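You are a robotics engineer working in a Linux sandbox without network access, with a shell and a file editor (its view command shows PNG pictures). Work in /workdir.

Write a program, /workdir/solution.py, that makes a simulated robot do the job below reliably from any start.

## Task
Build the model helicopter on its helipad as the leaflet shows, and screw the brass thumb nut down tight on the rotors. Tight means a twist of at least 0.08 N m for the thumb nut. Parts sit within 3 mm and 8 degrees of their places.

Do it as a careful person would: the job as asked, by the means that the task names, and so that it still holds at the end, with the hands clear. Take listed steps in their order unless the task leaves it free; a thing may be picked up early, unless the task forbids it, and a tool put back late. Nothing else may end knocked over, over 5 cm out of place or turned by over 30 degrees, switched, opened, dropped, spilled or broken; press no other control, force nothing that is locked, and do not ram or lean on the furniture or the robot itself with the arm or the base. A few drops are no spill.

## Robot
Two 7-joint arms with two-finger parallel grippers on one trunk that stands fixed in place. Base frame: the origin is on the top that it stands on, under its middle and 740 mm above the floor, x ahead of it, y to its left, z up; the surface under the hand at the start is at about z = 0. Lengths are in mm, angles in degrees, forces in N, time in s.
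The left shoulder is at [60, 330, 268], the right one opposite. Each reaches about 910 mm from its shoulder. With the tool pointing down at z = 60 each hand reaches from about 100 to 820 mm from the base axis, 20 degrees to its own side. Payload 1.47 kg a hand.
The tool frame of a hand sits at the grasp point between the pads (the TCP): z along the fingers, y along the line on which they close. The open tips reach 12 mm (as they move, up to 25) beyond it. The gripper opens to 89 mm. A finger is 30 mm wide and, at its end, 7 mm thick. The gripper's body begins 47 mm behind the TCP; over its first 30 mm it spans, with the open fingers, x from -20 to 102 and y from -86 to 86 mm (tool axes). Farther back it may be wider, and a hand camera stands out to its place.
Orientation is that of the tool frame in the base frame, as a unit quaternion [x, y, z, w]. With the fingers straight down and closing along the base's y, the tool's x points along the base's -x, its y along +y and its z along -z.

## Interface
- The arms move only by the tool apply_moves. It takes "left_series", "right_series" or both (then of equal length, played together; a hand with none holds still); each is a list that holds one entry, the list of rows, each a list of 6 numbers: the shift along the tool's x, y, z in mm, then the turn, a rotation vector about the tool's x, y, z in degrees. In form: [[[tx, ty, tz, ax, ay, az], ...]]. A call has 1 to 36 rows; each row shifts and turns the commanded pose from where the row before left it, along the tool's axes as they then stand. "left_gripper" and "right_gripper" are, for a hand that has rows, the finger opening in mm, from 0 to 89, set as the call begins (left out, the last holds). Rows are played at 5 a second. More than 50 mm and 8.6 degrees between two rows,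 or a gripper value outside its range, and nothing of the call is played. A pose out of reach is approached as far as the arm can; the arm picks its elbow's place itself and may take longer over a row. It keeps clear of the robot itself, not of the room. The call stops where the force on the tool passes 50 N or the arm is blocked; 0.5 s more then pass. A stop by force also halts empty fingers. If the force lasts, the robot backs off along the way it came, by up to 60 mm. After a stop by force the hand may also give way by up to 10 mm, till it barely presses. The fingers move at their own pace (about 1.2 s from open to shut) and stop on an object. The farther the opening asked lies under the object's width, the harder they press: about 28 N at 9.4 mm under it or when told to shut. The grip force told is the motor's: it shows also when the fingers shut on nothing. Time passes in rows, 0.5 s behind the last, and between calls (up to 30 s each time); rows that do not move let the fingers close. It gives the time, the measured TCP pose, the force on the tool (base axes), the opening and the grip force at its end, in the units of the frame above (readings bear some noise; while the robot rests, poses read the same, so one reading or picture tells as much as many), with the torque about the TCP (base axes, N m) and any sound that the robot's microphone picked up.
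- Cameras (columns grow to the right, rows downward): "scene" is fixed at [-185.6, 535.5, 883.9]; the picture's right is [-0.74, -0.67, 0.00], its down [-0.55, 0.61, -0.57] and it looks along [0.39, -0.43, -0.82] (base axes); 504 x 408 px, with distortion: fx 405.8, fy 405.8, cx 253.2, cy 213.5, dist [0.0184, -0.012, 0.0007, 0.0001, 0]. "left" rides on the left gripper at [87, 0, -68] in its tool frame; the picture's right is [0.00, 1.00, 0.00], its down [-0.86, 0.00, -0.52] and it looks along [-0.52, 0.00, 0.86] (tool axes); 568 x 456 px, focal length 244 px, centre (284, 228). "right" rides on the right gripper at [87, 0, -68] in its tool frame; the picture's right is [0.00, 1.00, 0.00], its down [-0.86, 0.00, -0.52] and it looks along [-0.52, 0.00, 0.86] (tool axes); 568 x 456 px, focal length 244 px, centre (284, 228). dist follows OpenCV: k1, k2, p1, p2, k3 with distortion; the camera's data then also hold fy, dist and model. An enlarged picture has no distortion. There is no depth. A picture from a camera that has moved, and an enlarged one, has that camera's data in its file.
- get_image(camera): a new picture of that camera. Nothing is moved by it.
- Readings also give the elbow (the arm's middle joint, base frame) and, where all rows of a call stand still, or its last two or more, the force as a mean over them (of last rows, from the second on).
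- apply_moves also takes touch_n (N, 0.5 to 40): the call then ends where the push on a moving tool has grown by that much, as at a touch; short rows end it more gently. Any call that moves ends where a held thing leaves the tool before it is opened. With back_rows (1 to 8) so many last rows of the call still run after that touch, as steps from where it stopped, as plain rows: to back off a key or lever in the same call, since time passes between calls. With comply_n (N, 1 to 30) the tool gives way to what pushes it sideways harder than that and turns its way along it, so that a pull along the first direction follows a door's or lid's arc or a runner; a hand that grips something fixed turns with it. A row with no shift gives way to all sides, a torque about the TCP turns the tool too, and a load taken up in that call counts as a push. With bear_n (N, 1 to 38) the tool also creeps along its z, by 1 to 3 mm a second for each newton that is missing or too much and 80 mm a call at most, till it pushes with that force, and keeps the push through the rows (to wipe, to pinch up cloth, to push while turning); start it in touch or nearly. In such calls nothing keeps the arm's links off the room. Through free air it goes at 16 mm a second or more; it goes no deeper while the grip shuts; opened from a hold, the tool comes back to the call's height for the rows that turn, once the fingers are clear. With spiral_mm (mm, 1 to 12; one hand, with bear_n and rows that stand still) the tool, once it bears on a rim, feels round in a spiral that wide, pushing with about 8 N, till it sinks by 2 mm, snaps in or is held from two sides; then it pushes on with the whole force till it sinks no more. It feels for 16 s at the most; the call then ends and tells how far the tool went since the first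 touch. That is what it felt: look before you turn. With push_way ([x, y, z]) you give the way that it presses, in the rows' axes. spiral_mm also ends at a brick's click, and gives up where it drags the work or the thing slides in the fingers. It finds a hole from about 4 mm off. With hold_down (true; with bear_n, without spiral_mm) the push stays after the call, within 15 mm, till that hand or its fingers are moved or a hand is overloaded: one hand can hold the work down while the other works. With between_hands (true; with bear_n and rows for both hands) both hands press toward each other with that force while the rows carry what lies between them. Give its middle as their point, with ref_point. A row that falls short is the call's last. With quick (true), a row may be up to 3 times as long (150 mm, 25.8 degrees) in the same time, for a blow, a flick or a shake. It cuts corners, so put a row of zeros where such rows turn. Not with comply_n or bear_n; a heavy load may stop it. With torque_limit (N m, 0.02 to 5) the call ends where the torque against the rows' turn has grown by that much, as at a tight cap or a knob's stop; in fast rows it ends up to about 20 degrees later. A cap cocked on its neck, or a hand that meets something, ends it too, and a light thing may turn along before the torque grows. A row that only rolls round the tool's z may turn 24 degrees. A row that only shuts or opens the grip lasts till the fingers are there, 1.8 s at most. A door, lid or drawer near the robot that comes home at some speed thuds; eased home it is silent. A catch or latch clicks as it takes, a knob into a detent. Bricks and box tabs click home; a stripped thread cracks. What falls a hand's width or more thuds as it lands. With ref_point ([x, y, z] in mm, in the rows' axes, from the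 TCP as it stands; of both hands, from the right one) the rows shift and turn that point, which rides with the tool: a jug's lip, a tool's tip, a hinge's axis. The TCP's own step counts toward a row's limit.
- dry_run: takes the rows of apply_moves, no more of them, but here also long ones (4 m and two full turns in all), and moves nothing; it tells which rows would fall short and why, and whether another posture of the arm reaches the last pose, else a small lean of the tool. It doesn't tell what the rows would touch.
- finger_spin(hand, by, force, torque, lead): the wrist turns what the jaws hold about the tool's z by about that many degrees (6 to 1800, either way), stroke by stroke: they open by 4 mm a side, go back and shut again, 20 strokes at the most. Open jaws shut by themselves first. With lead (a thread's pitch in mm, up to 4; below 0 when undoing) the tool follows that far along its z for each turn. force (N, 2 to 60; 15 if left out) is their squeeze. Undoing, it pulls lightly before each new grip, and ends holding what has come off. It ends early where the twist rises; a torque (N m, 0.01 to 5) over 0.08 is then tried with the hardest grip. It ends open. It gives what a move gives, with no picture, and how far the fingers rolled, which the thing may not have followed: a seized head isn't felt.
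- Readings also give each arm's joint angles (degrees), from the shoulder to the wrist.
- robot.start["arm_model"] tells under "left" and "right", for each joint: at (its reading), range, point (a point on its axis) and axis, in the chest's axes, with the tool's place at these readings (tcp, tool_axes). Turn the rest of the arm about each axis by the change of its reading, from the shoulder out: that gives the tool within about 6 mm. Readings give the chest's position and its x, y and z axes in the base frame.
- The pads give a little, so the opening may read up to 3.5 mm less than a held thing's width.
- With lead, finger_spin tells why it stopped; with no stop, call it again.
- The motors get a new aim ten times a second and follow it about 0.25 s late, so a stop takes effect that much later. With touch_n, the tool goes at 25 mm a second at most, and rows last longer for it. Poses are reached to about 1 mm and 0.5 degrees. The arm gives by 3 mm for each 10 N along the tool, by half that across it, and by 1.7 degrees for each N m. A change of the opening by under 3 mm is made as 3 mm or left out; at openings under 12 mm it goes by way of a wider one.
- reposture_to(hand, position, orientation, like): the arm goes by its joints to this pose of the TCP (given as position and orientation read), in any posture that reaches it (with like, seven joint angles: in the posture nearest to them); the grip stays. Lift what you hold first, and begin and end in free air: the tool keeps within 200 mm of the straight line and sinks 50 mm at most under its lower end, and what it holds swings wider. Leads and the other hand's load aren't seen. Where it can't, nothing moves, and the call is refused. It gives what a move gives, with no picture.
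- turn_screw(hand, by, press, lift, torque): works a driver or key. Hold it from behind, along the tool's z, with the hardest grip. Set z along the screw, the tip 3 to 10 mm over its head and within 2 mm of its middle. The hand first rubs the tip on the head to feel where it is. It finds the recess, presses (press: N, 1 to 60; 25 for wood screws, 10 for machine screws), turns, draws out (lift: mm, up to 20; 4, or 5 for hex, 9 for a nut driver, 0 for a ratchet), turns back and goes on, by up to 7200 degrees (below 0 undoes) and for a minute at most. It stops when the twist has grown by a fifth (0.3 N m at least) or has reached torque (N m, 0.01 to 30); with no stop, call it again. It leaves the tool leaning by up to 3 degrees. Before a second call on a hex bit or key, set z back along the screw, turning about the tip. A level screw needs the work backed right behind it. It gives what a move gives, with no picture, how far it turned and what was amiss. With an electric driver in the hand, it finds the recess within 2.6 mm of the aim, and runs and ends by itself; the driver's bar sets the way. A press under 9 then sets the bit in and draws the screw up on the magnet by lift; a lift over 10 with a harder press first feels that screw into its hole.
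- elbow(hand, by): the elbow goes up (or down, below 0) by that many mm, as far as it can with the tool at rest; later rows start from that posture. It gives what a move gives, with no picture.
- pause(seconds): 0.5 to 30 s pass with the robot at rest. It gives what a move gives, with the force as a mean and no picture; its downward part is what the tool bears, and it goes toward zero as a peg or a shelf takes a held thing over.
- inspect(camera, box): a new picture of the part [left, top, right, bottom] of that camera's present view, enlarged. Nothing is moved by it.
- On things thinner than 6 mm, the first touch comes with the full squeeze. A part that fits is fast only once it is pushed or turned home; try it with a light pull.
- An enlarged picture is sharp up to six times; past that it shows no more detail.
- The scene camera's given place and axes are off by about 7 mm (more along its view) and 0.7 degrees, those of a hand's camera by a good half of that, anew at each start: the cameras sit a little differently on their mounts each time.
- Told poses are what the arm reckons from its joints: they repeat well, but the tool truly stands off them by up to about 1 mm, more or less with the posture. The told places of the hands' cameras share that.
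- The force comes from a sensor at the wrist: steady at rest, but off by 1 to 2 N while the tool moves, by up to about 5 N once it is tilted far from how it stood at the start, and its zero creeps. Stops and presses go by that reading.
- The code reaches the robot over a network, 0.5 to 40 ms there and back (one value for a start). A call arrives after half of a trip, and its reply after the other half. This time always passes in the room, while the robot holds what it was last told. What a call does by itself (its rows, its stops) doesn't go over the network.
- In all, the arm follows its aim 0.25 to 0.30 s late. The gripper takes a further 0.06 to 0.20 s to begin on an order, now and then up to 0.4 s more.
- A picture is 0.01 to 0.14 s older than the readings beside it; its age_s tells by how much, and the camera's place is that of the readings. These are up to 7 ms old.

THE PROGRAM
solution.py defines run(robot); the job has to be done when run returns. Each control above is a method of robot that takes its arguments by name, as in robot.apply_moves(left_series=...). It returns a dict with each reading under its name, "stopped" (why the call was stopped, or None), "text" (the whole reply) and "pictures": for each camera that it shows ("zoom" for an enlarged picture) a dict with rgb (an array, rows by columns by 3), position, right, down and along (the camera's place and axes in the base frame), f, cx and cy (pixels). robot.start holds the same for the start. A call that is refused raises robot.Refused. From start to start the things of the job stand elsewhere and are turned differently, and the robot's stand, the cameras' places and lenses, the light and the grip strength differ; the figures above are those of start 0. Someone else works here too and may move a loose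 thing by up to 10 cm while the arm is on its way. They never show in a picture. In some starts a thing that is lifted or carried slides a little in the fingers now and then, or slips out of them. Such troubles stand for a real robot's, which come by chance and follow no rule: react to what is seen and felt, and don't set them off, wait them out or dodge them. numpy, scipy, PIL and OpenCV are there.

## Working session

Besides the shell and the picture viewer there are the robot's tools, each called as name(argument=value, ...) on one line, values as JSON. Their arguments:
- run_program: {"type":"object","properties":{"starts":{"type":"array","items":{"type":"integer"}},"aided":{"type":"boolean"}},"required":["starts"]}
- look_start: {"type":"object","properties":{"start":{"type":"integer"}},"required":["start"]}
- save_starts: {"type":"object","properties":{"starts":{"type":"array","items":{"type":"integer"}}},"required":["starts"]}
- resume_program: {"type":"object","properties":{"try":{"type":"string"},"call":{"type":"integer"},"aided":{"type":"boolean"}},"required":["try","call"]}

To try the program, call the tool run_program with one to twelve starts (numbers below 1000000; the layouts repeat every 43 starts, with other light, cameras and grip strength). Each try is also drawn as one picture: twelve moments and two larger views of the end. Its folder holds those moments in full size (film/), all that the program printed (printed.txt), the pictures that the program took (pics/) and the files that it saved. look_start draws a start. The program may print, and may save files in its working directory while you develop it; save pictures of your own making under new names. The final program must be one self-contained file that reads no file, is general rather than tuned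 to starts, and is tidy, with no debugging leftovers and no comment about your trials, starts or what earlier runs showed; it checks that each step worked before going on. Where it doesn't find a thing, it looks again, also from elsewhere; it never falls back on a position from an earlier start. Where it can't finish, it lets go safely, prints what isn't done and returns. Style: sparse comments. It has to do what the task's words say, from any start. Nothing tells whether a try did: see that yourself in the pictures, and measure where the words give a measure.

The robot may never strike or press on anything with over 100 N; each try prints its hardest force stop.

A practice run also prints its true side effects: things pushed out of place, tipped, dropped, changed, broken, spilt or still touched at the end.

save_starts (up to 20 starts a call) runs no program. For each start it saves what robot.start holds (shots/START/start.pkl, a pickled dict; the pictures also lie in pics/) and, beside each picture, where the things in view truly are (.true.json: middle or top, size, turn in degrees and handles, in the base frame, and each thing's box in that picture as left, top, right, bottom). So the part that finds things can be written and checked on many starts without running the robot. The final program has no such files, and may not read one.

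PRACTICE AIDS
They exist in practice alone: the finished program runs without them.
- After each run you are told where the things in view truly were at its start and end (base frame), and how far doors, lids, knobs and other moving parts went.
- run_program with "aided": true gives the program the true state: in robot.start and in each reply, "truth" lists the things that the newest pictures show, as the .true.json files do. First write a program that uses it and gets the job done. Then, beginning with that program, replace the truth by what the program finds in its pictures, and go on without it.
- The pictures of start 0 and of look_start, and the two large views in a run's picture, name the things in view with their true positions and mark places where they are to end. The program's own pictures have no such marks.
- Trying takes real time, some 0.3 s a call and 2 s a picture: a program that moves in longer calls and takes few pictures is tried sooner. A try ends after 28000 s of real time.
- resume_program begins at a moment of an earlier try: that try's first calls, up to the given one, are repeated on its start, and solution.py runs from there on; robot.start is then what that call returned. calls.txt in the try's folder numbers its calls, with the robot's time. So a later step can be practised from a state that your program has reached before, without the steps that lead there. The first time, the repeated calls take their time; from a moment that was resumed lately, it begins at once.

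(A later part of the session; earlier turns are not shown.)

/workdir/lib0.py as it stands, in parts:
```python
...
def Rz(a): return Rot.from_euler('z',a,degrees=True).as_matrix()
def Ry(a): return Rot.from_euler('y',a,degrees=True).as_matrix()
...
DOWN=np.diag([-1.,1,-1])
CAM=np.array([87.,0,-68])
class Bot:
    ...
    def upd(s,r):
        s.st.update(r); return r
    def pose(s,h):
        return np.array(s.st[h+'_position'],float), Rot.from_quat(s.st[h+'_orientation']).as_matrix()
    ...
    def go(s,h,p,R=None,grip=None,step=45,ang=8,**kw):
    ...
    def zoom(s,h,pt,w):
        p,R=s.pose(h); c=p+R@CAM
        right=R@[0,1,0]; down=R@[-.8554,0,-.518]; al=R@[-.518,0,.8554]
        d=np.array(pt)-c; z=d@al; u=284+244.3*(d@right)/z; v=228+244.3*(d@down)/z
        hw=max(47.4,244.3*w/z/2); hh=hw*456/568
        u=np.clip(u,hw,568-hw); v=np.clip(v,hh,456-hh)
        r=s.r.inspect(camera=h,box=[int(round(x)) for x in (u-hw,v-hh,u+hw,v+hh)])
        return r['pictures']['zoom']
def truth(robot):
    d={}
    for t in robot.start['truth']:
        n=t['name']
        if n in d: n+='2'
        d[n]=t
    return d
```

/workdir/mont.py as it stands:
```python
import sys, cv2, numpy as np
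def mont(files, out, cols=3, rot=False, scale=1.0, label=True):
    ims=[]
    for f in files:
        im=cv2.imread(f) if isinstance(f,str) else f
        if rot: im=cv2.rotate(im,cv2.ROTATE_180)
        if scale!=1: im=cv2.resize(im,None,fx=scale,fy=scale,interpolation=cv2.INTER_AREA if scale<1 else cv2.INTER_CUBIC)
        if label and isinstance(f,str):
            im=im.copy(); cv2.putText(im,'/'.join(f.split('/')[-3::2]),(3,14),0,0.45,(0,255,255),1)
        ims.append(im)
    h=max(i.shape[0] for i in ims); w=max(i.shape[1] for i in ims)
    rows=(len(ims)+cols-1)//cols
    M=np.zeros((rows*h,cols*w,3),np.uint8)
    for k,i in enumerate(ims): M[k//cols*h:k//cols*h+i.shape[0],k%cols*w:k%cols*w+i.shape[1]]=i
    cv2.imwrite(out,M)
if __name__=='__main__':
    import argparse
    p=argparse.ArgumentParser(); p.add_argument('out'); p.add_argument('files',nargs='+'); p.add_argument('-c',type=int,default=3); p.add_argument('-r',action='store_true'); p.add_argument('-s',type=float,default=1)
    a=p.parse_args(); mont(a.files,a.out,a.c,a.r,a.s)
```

```bash
cd /workdir; ls runs/005_start1/; python3 - <<'EOF'
import pickle,cv2
from mont import mont
T,log=pickle.load(open('runs/005_start1/log.pkl','rb'))
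for n in set(l[0] for l in log):
    mont([l[3]['rgb'][:,:,::-1] for l in log if l[0]==n],'tmp/p_'+n.replace(' ','_')+'.png',3 if n!='full' else 4,rot=True,scale=1 if n!='full' else .8)
EOF
ls tmp
```

```text
calls.txt
film
film.png
log.pkl
pics
printed.txt
solution.py
a.png
b.png
p_cabin.png
p_canopy.png
p_engine_cowl.png
p_full.png
p_landing_gear.png
p_rotor2.png
p_rotor_spacer.png
p_tail_boom.png
p_tail_fin.png
p_thumb_nut.png
```

View /workdir/tmp/p_cabin.png

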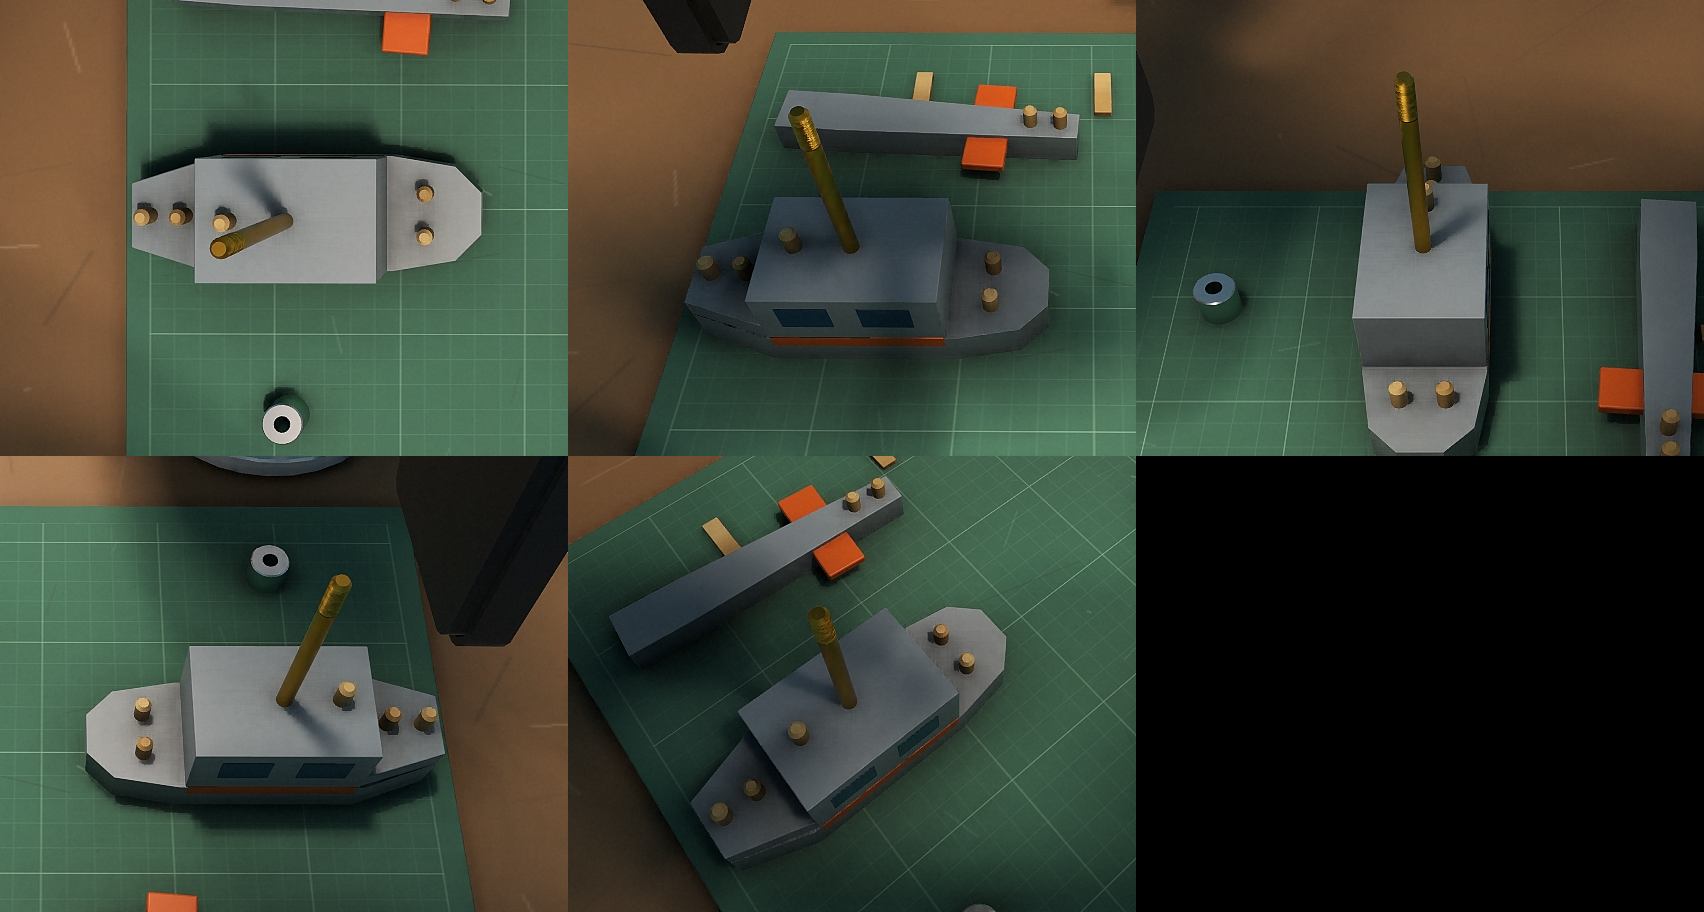

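View /workdir/tmp/p_landing_gear.png

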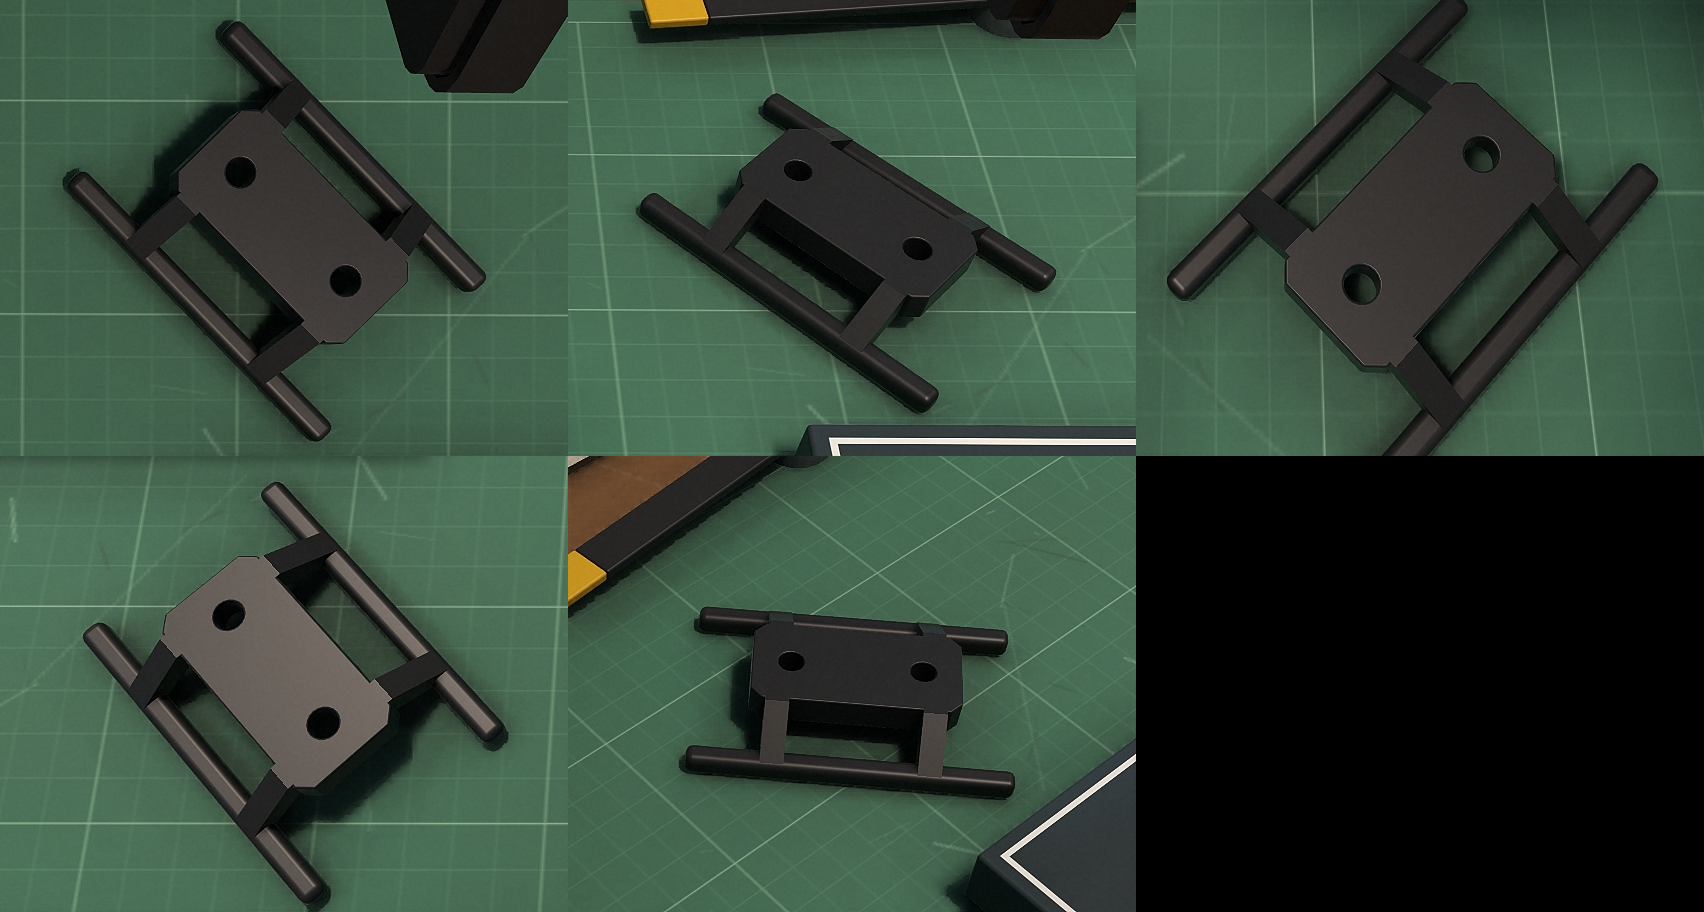

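View /workdir/tmp/p_tail_boom.png

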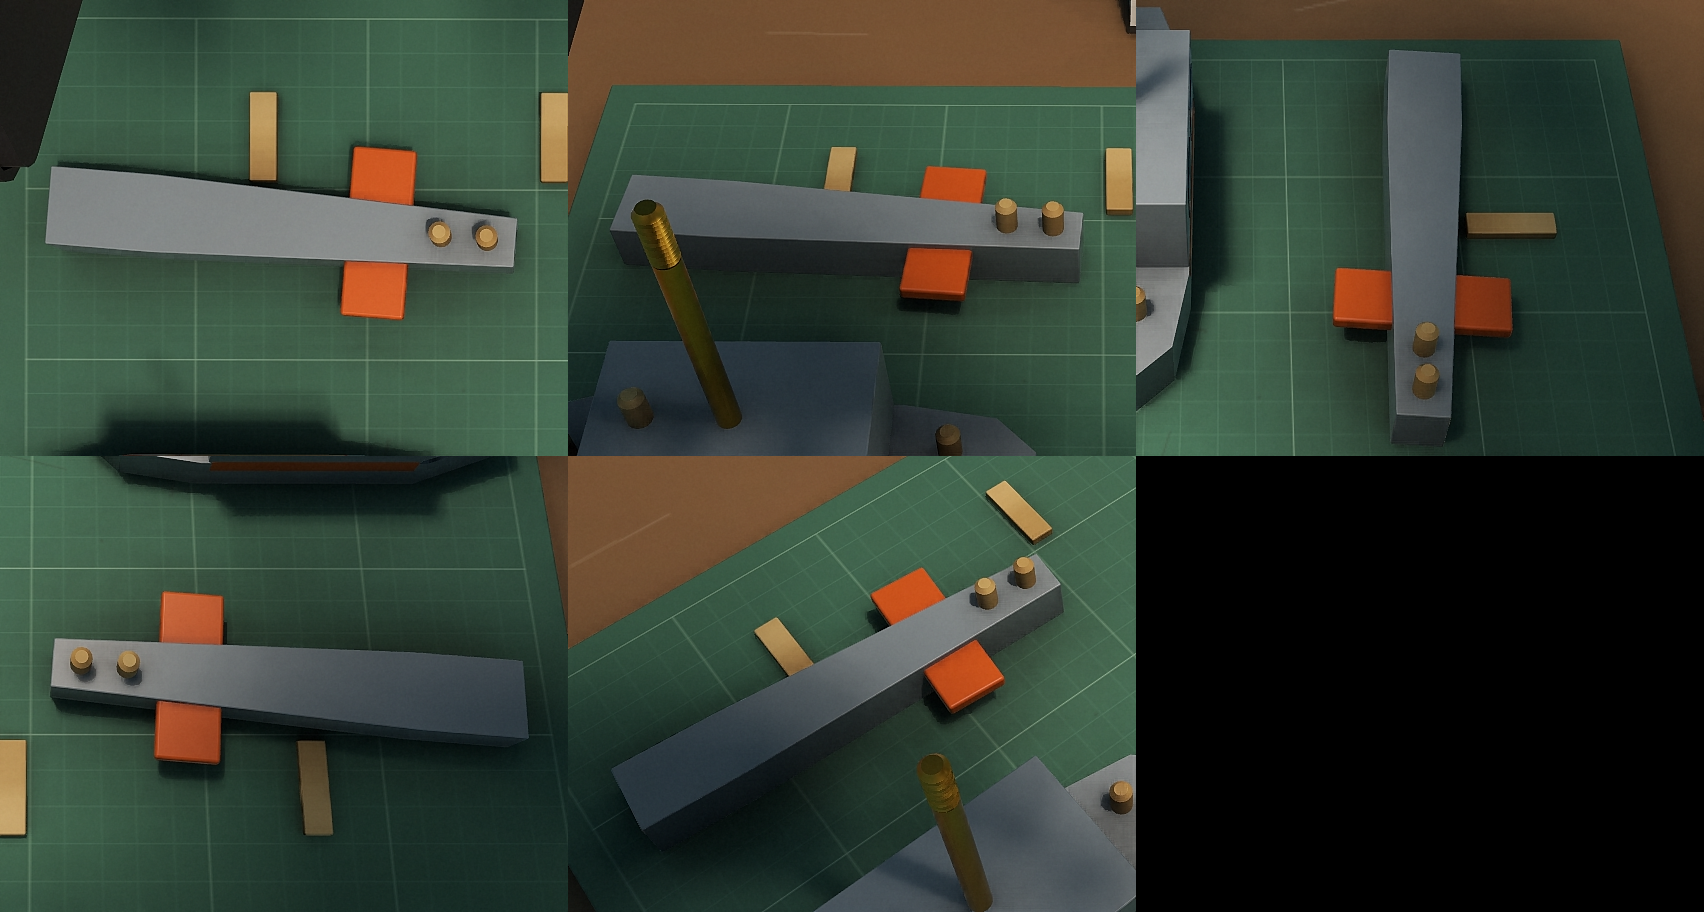

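View /workdir/tmp/p_canopy.png

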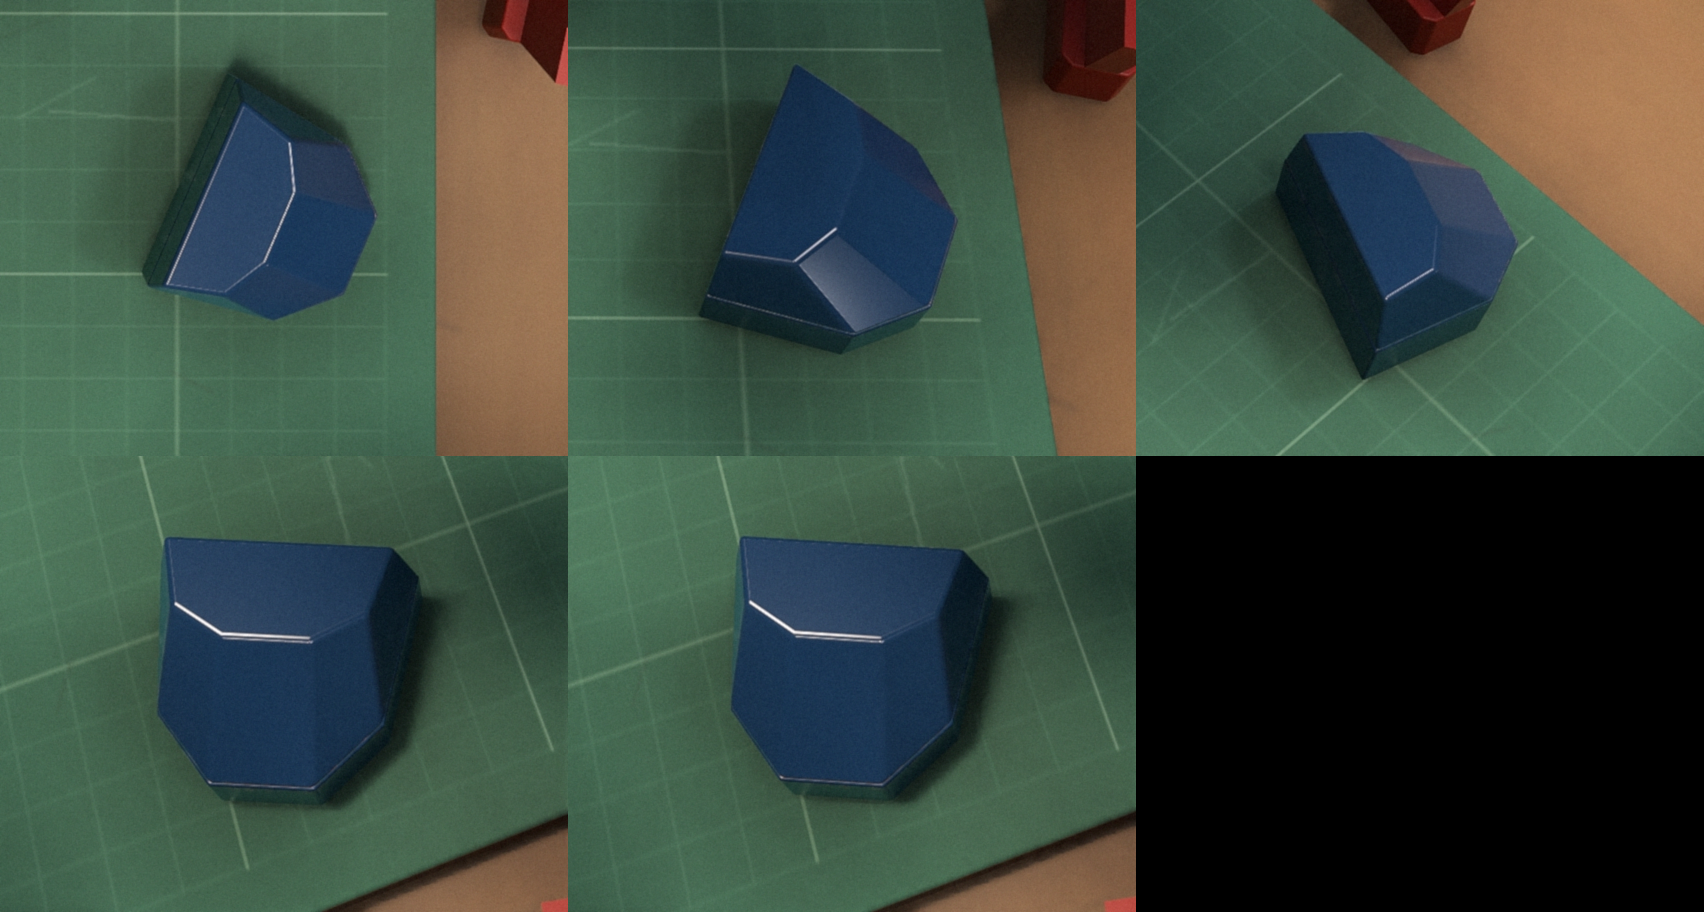

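```bash
cd /workdir; python3 - <<'EOF'
import pickle,cv2
from mont import mont
T,log=pickle.load(open('runs/005_start1/log.pkl','rb'))
ims=[]
for n in ('tail fin','engine cowl','thumb nut','rotor2'):
    ims+=[l[3]['rgb'][:,:,::-1] for l in log if l[0]==n][:4]
mont(ims,'tmp/a.png',4,rot=True,scale=.75)
EOF
```

```text
(no output)
```

View /workdir/tmp/a.png

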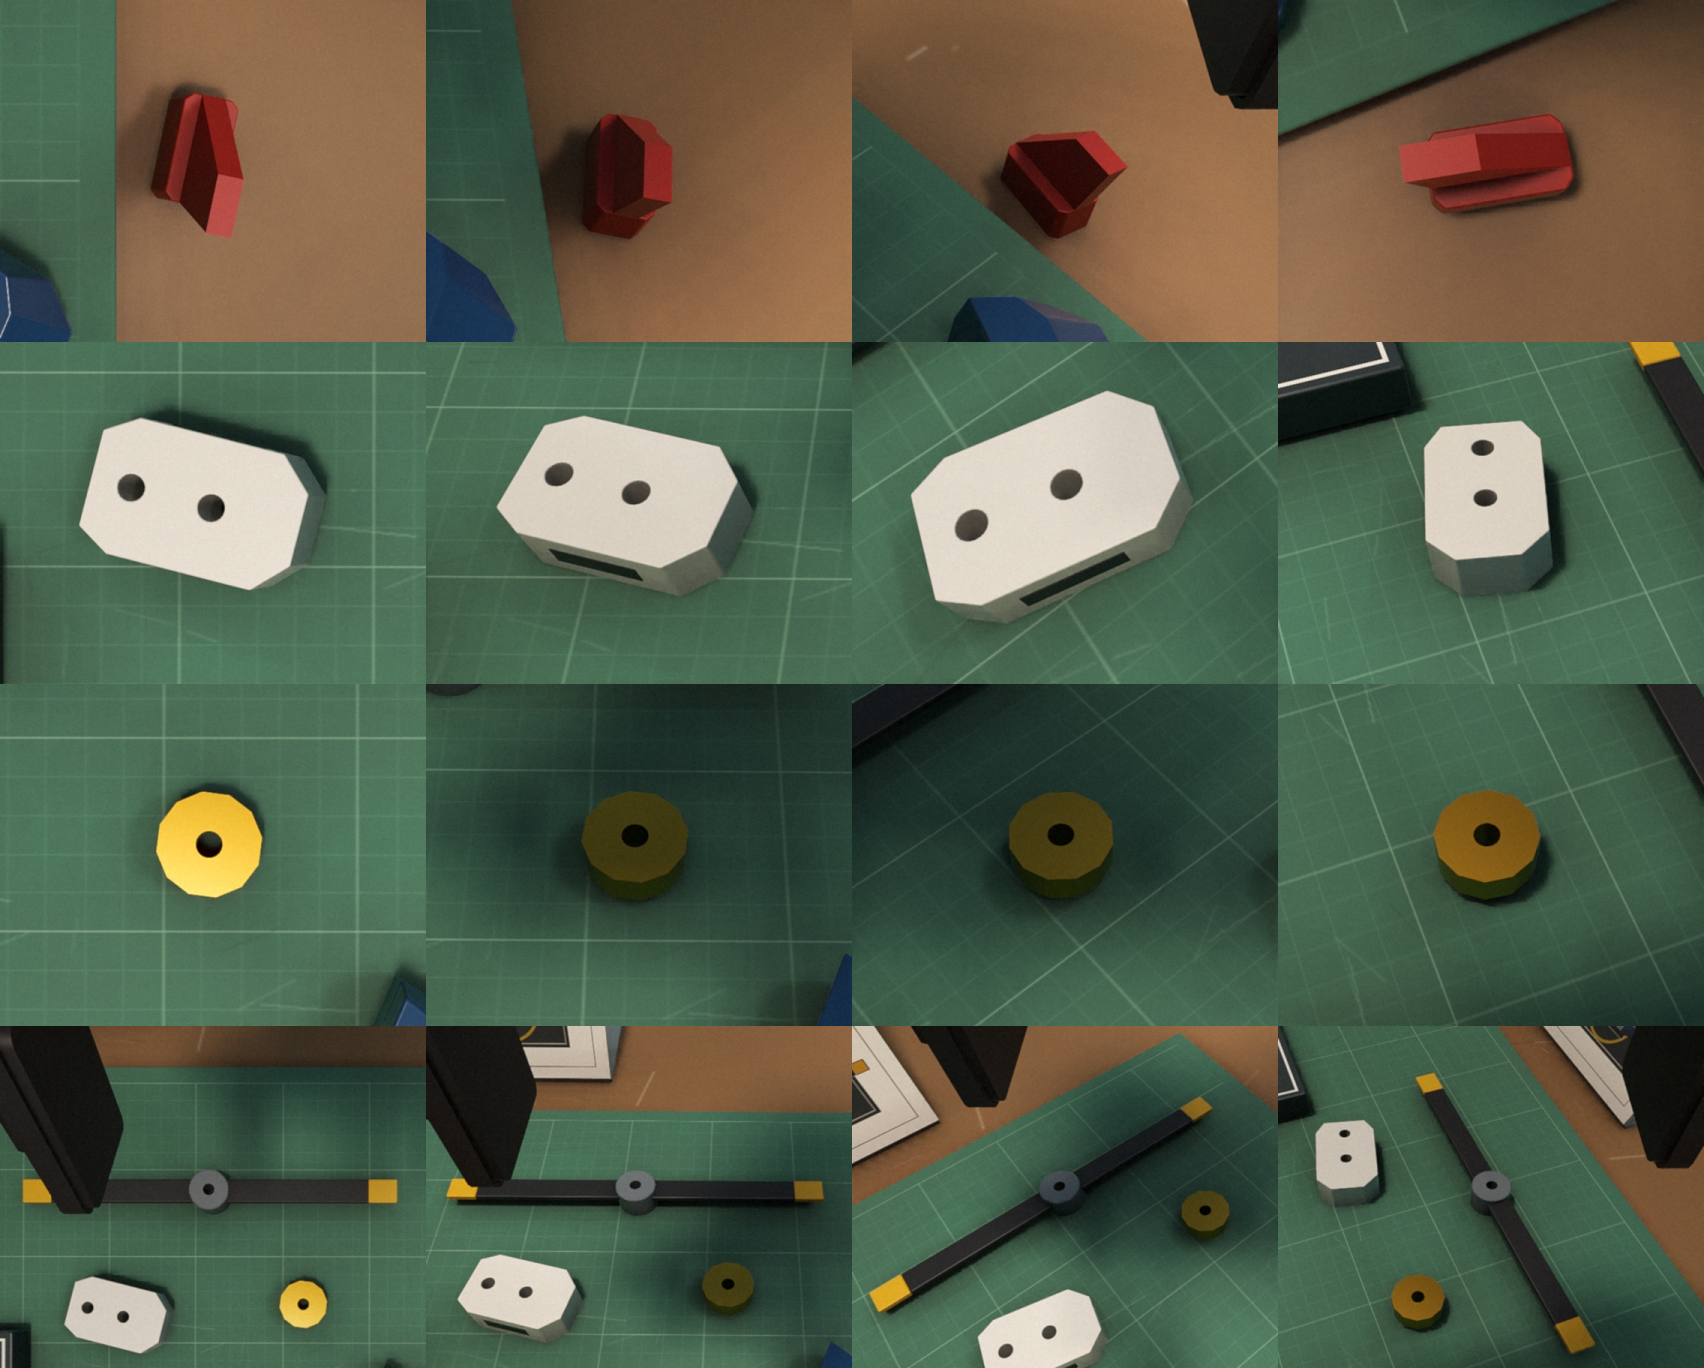

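```bash
cd /workdir; cat > t1.py <<'EOF'
import time
def run(robot):
    b=Bot(robot); T=truth(robot)
    log=[]
    t0=time.time()
    b.go('right',[300,-450,330])
    def view(h,pt,yaw,pitch,dist,items):
        R=Rz(yaw)@Ry(pitch)@DOWN
        al=R@[-.518,0,.8554]
        c=np.array(pt,float)-al*dist
        b.go(h,c-R@CAM,R)
        b.upd(robot.pause(seconds=0.5))
        for n,pt,w in items:
            log.append((n,h,b.pose(h),b.zoom(h,pt,w),b.st[h+'_gripper_width']))
    c=np.array(T['helipad']['centre'])
    LI=[('helipad',c+[0,0,-15],330),('helipad',c+[0,-62,-10],130),('helipad',c+[0,85,0],130)]
    for yaw,pitch in ((0,31),(0,-10),(90,0),(180,0),(250,0)):
        view('left',c+[30,0,0],yaw,pitch,300,LI)
    print('time',time.time()-t0)
    # fingers
    b.go('left',[300,100,150],Rz(180)@DOWN)
    for g in (89,60,44,22,0):
        r=b.upd(robot.apply_moves(left_series=[[[0]*6]],left_gripper=g)); print(r['clock'],r['left_gripper_width'],r['left_finger_force'])
        p,R=b.pose('left')
        log.append(('finger','left',b.pose('left'),b.zoom('left',p+R@[0,0,0],max(90,g+45)),b.st['left_gripper_width']))
    print('time',time.time()-t0)
    for k in range(4):
        r=b.upd(robot.apply_moves(left_series=[[[0]*6]])); print('zero',r['clock'],r['left_position'])
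    for k in range(6):
        r=b.upd(robot.apply_moves(left_series=[[[0.3,0,0,0,0,0]]])); print('x',r['clock'],r['left_position'])
    for k in range(6):
        r=b.upd(robot.apply_moves(left_series=[[[-0.3,0,0,0,0,0]]])); print('-x',r['clock'],r['left_position'])
    for k in range(3):
        r=b.upd(robot.apply_moves(left_series=[[[0,0,20,0,0,0]]])); print('z',r['clock'],r['left_position'])
        r=b.upd(robot.pause(seconds=0.5)); print('p',r['clock'],r['left_position'])
        r=b.upd(robot.apply_moves(left_series=[[[0,0,-20,0,0,0]]])); print('-z',r['clock'],r['left_position'])
        r=b.upd(robot.pause(seconds=0.5)); print('p',r['clock'],r['left_position'])
    print('time',time.time()-t0)
    print(robot.dry_run(left_series=[[[0,0,0,0,0,300]]]))
    print(robot.dry_run(left_series=[[[-200,200,0,0,0,0]]]))
    print(robot.dry_run(left_series=[[[0,10,0,0,0,0]]]))
    r=b.upd(robot.reposture_to(hand='left',position=[300,300,200],orientation=list(Rot.from_matrix(Rz(-60)@DOWN).as_quat()),like=[0,-30,0,140,0,70,120])); print(r['text'])
    print('time',time.time()-t0)
    pickle.dump((T,log),open('log.pkl','wb'))
EOF
cat lib0.py t1.py > solution.py
```

```text
(no output)
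```

run_program(starts=[1], aided=true)

```text
start 1: the program ran to its end; ended at 55 s after 69 calls; force stops 0; side effects: none; picture: runs/006_start1/film.png
truly, at the start (base frame, mm): helipad middle [217.0, 5.0, 37.0], turned -90.0 degrees; landing gear middle [334.0, 117.0, 16.0], turned -136.0 degrees; cabin middle [265.0, 307.0, 63.0], turned -90.0 degrees; canopy middle [228.0, -342.0, 21.0], turned -113.0 degrees; tail boom middle [352.0, 297.0, 20.0], turned 86.0 degrees; tail fin middle [270.0, -395.0, 17.0], turned -12.0 degrees; engine cowl middle [281.0, -185.0, 16.0], turned -104.0 degrees; rotor middle [420.0, 55.0, 15.0], turned -84.0 degrees; rotor middle [350.0, -235.0, 15.0], turned -90.0 degrees; rotor spacer middle [183.0, 319.0, 14.0], turned 176.0 degrees; thumb nut middle [287.0, -287.0, 15.0], turned 158.0 degrees; helicopter leaflet middle [555.0, 5.0, 133.0], turned -90.0 degrees; helicopter project board middle [285.0, 5.0, 6.0], turned -90.0 degrees
truly, at the end (base frame, mm): helipad middle [217.0, 5.0, 37.0], turned -90.0 degrees; landing gear middle [334.0, 117.0, 16.0], turned -136.0 degrees; cabin middle [265.0, 307.0, 63.0], turned -90.0 degrees; canopy middle [228.0, -342.0, 21.0], turned -113.0 degrees; tail boom middle [352.0, 297.0, 20.0], turned 86.0 degrees; tail fin middle [270.0, -395.0, 17.0], turned -12.0 degrees; engine cowl middle [281.0, -185.0, 16.0], turned -104.0 degrees; rotor middle [420.0, 55.0, 15.0], turned -84.0 degrees; rotor middle [350.0, -235.0, 15.0], turned -90.0 degrees; thumb nut middle [287.0, -287.0, 15.0], turned 158.0 degrees; helicopter project board middle [285.0, 5.0, 6.0], turned -90.0 degrees; helicopter leaflet middle [555.0, 5.0, 133.0], turned -90.0 degrees
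57.0], 'yaw': -90.0, 'tilt': 0, 'foot_top_z': [8.0, 65.0]}, {'name': 'landing gear', 'centre': [334.0, 117.0, 16.0], 'size': [84.0, 56.0, 15.0], 'yaw': -136.0, 'tilt': 0, 'foot_top_z': [8.0, 23.0]}, {'name': 'cabin', 'centre': [265.0, 307.0, 63.0], 'size': [130.0, 44.0, 110.0], 'yaw': -90.0, 'tilt': 0, 'foot_top_z': [8.0, 118.0]}, {'name': 'canopy', 'centre': [228.0, -342.0, 21.0], 'size': [34.0, 42.0, 25.0], 'yaw': -113.0, 'tilt': 0, 'foot_top_z': [8.0, 33.0]}, {'name': 'tail boom', 'centre': [352.0, 297.0, 20.0], 'size': [132.0, 48.0, 24.0], 'yaw': 86.0, 'tilt': 0, 'foot_top_z': [8.0, 32.0]}, {'name': 'tail fin', 'centre': [270.0, -395.0, 17.0], 'size': [34.0, 14.0, 33.0], 'yaw': -12.0, 'tilt': 0, 'foot_top_z': [0.0, 33.0]}, {'name': 'engine cowl', 'centre': [281.0, -185.0, 16.0], 'size': [52.0, 34.0, 16.0], 'yaw': -104.0, 'tilt': 0, 'foot_top_z': [8.0, 24.0]}, {'name': 'rotor', 'centre': [420.0, 55.0, 15.0], 'size': [208.0, 22.0, 14.0], 'yaw': -84.0, 'tilt': 0, 'foot_top_z': [8.0, 22.0]}, {'name': 'rotor', 'centre': [350.0, -235.0, 15.0], 'size': [208.0, 22.0, 14.0], 'yaw': -90.0, 'tilt': 0, 'foot_top_z': [8.0, 22.0]}, {'name': 'rotor spacer', 'centre': [183.0, 319.0, 14.0], 'size': [16.0, 16.0, 12.0], 'yaw': 176.0, 'tilt': 0, 'foot_top_z': [8.0, 20.0]}, {'name': 'thumb nut', 'centre': [287.0, -287.0, 15.0], 'size': [26.0, 26.0, 13.0], 'yaw': 158.0, 'tilt': 0, 'foot_top_z': [8.0, 21.0]}, {'name': 'helicopter project board', 'centre': [285.0, 5.0, 6.0], 'size': [760.0, 280.0, 11.0], 'yaw': -90.0, 'tilt': 0, 'foot_top_z': [0.0, 11.0]}, {'name': 'helicopter leaflet', 'centre': [555.0, 5.0, 133.0], 'size': [420.0, 193.0, 265.0], 'yaw': -90.0, 'tilt': 0, 'foot_top_z': [0.0, 265.0]}], 'pictures': {}}
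clock: 54.8
left_position: [299.7, 300.6, 200.2]
left_orientation: [0.5, 0.866, -0.002, 0.002]
left_ft_force: [-0.1, 0.4, -0.5]
left_ft_torque: [-0.06, -0.02, 0.0]
left_gripper_width: 0.0
left_finger_force: 22.5
left_joint angles: [-10.6, -49.4, 15.3, 159.6, 12.7, 69.2, 114.9]
left_elbow: [-124.1, 280.9, 497.0]
right_position: [299.5, -449.8, 330.4]
right_orientation: [0.0, 1.0, 0.001, 0.001]
right_ft_force: [0.6, 0.1, -0.2]
right_ft_torque: [-0.01, 0.09, -0.01]
right_gripper_width: 88.8
right_finger_force: 0.0
right_joint angles: [45.7, -64.2, -37.7, 131.9, -34.5, 103.7, -162.2]
right_elbow: [-89.0, -528.1, 433.1]
chest position: [0.0, 0.2, 268.1]
chest axes: [[1.0, 0.0, 0.0], [0.0, 1.0, 0.0], [0.0, 0.0, 1.0]]
head pan, tilt: [-2.3, 63.3]
time 69.11646890640259
```

```bash
cd /workdir; cut -c1-420 runs/006_start1/printed.txt | head -52; python3 - <<'EOF'
import pickle,cv2
from mont import mont
T,log=pickle.load(open('runs/006_start1/log.pkl','rb'))
ims=[l[3]['rgb'][:,:,::-1] for l in log]
mont([ims[i] for i in (0,1,4,5,6,7,15,16,17,19,10,11)],'tmp/a.png',4,rot=True,scale=.7)
EOF
```

```text
go right [ 300. -450.  330.] err [-0.5  0.2  0.5] [ 0.  -0.1 -0. ] None [45.7, -64.2, -37.7, 131.9, -34.5, 103.7, -162.2] []
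go left [285.5   5.  233.9] err [-0.   0.1  0.3] [-0.  -0.  -0.1] None [47.7, 3.1, -5.1, 113.0, 20.7, 87.9, -142.7] []
go left [146.9   5.  210.9] err [-0.4 -0.8 -0.3] [-0.   0.1  0.2] None [57.2, -28.6, 21.8, 146.1, 0.6, 58.6, -103.4] []
go left [247.  -63.4 225.6] err [ 0.1  0.2 -0. ] [ 0.2 -0.   0.2] None [37.3, -6.9, 26.2, 124.1, 3.4, 62.2, -28.0] []
go left [315.4   5.  225.6] err [0.  0.1 0.3] [ 0.1  0.1 -0.1] None [24.8, -11.5, 25.5, 128.3, 5.5, 62.3, 47.1] []
go left [270.4  69.3 225.6] err [-0.4 -0.5 -0.1] [-0.3 -0.2 -0.2] None [18.7, -30.4, 28.6, 142.3, 15.5, 65.5, 107.2] []
time 23.860236644744873
go left [300. 100. 150.] err [0.  0.9 0. ] [0.2 0.2 0.2] None [28.1, -21.3, 15.5, 151.0, 7.3, 50.1, 38.2] []
24.6 88.8 0.0
26.0 60.0 0.0
27.1 44.0 0.0
28.3 22.0 0.0
29.5 0.0 23.3
time 35.58635473251343
zero 30.3 [299.8, 100.8, 150.1]
zero 31.0 [299.8, 100.8, 150.1]
zero 31.8 [299.8, 100.8, 150.1]
zero 32.5 [299.8, 100.8, 150.1]
x 33.3 [299.8, 100.8, 150.1]
x 34.0 [299.8, 100.8, 150.1]
x 34.8 [300.9, 100.9, 150.1]
x 35.5 [300.8, 100.9, 150.1]
x 36.3 [300.8, 100.9, 150.1]
x 37.0 [301.9, 100.8, 150.2]
-x 37.8 [301.8, 100.7, 150.2]
-x 38.5 [300.7, 100.8, 150.0]
-x 39.2 [300.8, 100.8, 150.0]
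-x 40.0 [300.8, 100.8, 150.0]
-x 40.8 [299.6, 100.8, 149.9]
-x 41.5 [299.7, 100.9, 149.9]
z 42.2 [299.1, 100.6, 130.1]
p 43.3 [299.2, 100.6, 130.4]
-z 44.0 [299.5, 101.2, 150.3]
p 45.0 [299.4, 101.2, 150.1]
z 45.9 [298.8, 100.4, 130.1]
p 47.0 [298.9, 100.4, 130.3]
-z 47.7 [299.6, 101.4, 149.7]
p 48.7 [299.6, 101.3, 149.6]
z 49.5 [299.1, 100.5, 130.4]
p 50.5 [299.2, 100.6, 130.1]
-z 51.4 [299.9, 100.9, 149.9]
p 52.4 [299.9, 100.8, 149.8]
time 63.836506366729736
{'stopped': None, 'text': 'left hand would fall short: row 1 (row 1: joint 2, 7 at its end (1 is at the shoulder); short by 2.0 mm and 18.0 degrees; another posture of the arm reaches the last pose)', 'left hand would fall short': 'row 1 (row 1: joint 2, 7 at its end (1 is at the shoulder); short by 2.0 mm and 18.0 degrees; another posture of the arm reaches the last pose)', 'truth': [{'name': 'helipad', 'centre': [2
{'stopped': None, 'text': 'every row is in reach', 'every row is in reach': '', 'truth': [{'name': 'helipad', 'centre': [217.0, 5.0, 37.0], 'size': [270.0, 110.0, 57.0], 'yaw': -90.0, 'tilt': 0, 'foot_top_z': [8.0, 65.0]}, {'name': 'landing gear', 'centre': [334.0, 117.0, 16.0], 'size': [84.0, 56.0, 15.0], 'yaw': -136.0, 'tilt': 0, 'foot_top_z': [8.0, 23.0]}, {'name': 'cabin', 'centre': [265.0, 307.0, 63.0], 'size': 
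{'stopped': None, 'text': 'every row is in reach', 'every row is in reach': '', 'truth': [{'name': 'helipad', 'centre': [217.0, 5.0, 37.0], 'size': [270.0, 110.0, 57.0], 'yaw': -90.0, 'tilt': 0, 'foot_top_z': [8.0, 65.0]}, {'name': 'landing gear', 'centre': [334.0, 117.0, 16.0], 'size': [84.0, 56.0, 15.0], 'yaw': -136.0, 'tilt': 0, 'foot_top_z': [8.0, 23.0]}, {'name': 'cabin', 'centre': [265.0, 307.0, 63.0], 'size': 
clock: 54.8
left_position: [299.7, 300.6, 200.2]
left_orientation: [0.5, 0.866, -0.002, 0.002]
left_ft_force: [-0.1, 0.4, -0.5]
left_ft_torque: [-0.06, -0.02, 0.0]
left_gripper_width: 0.0
```

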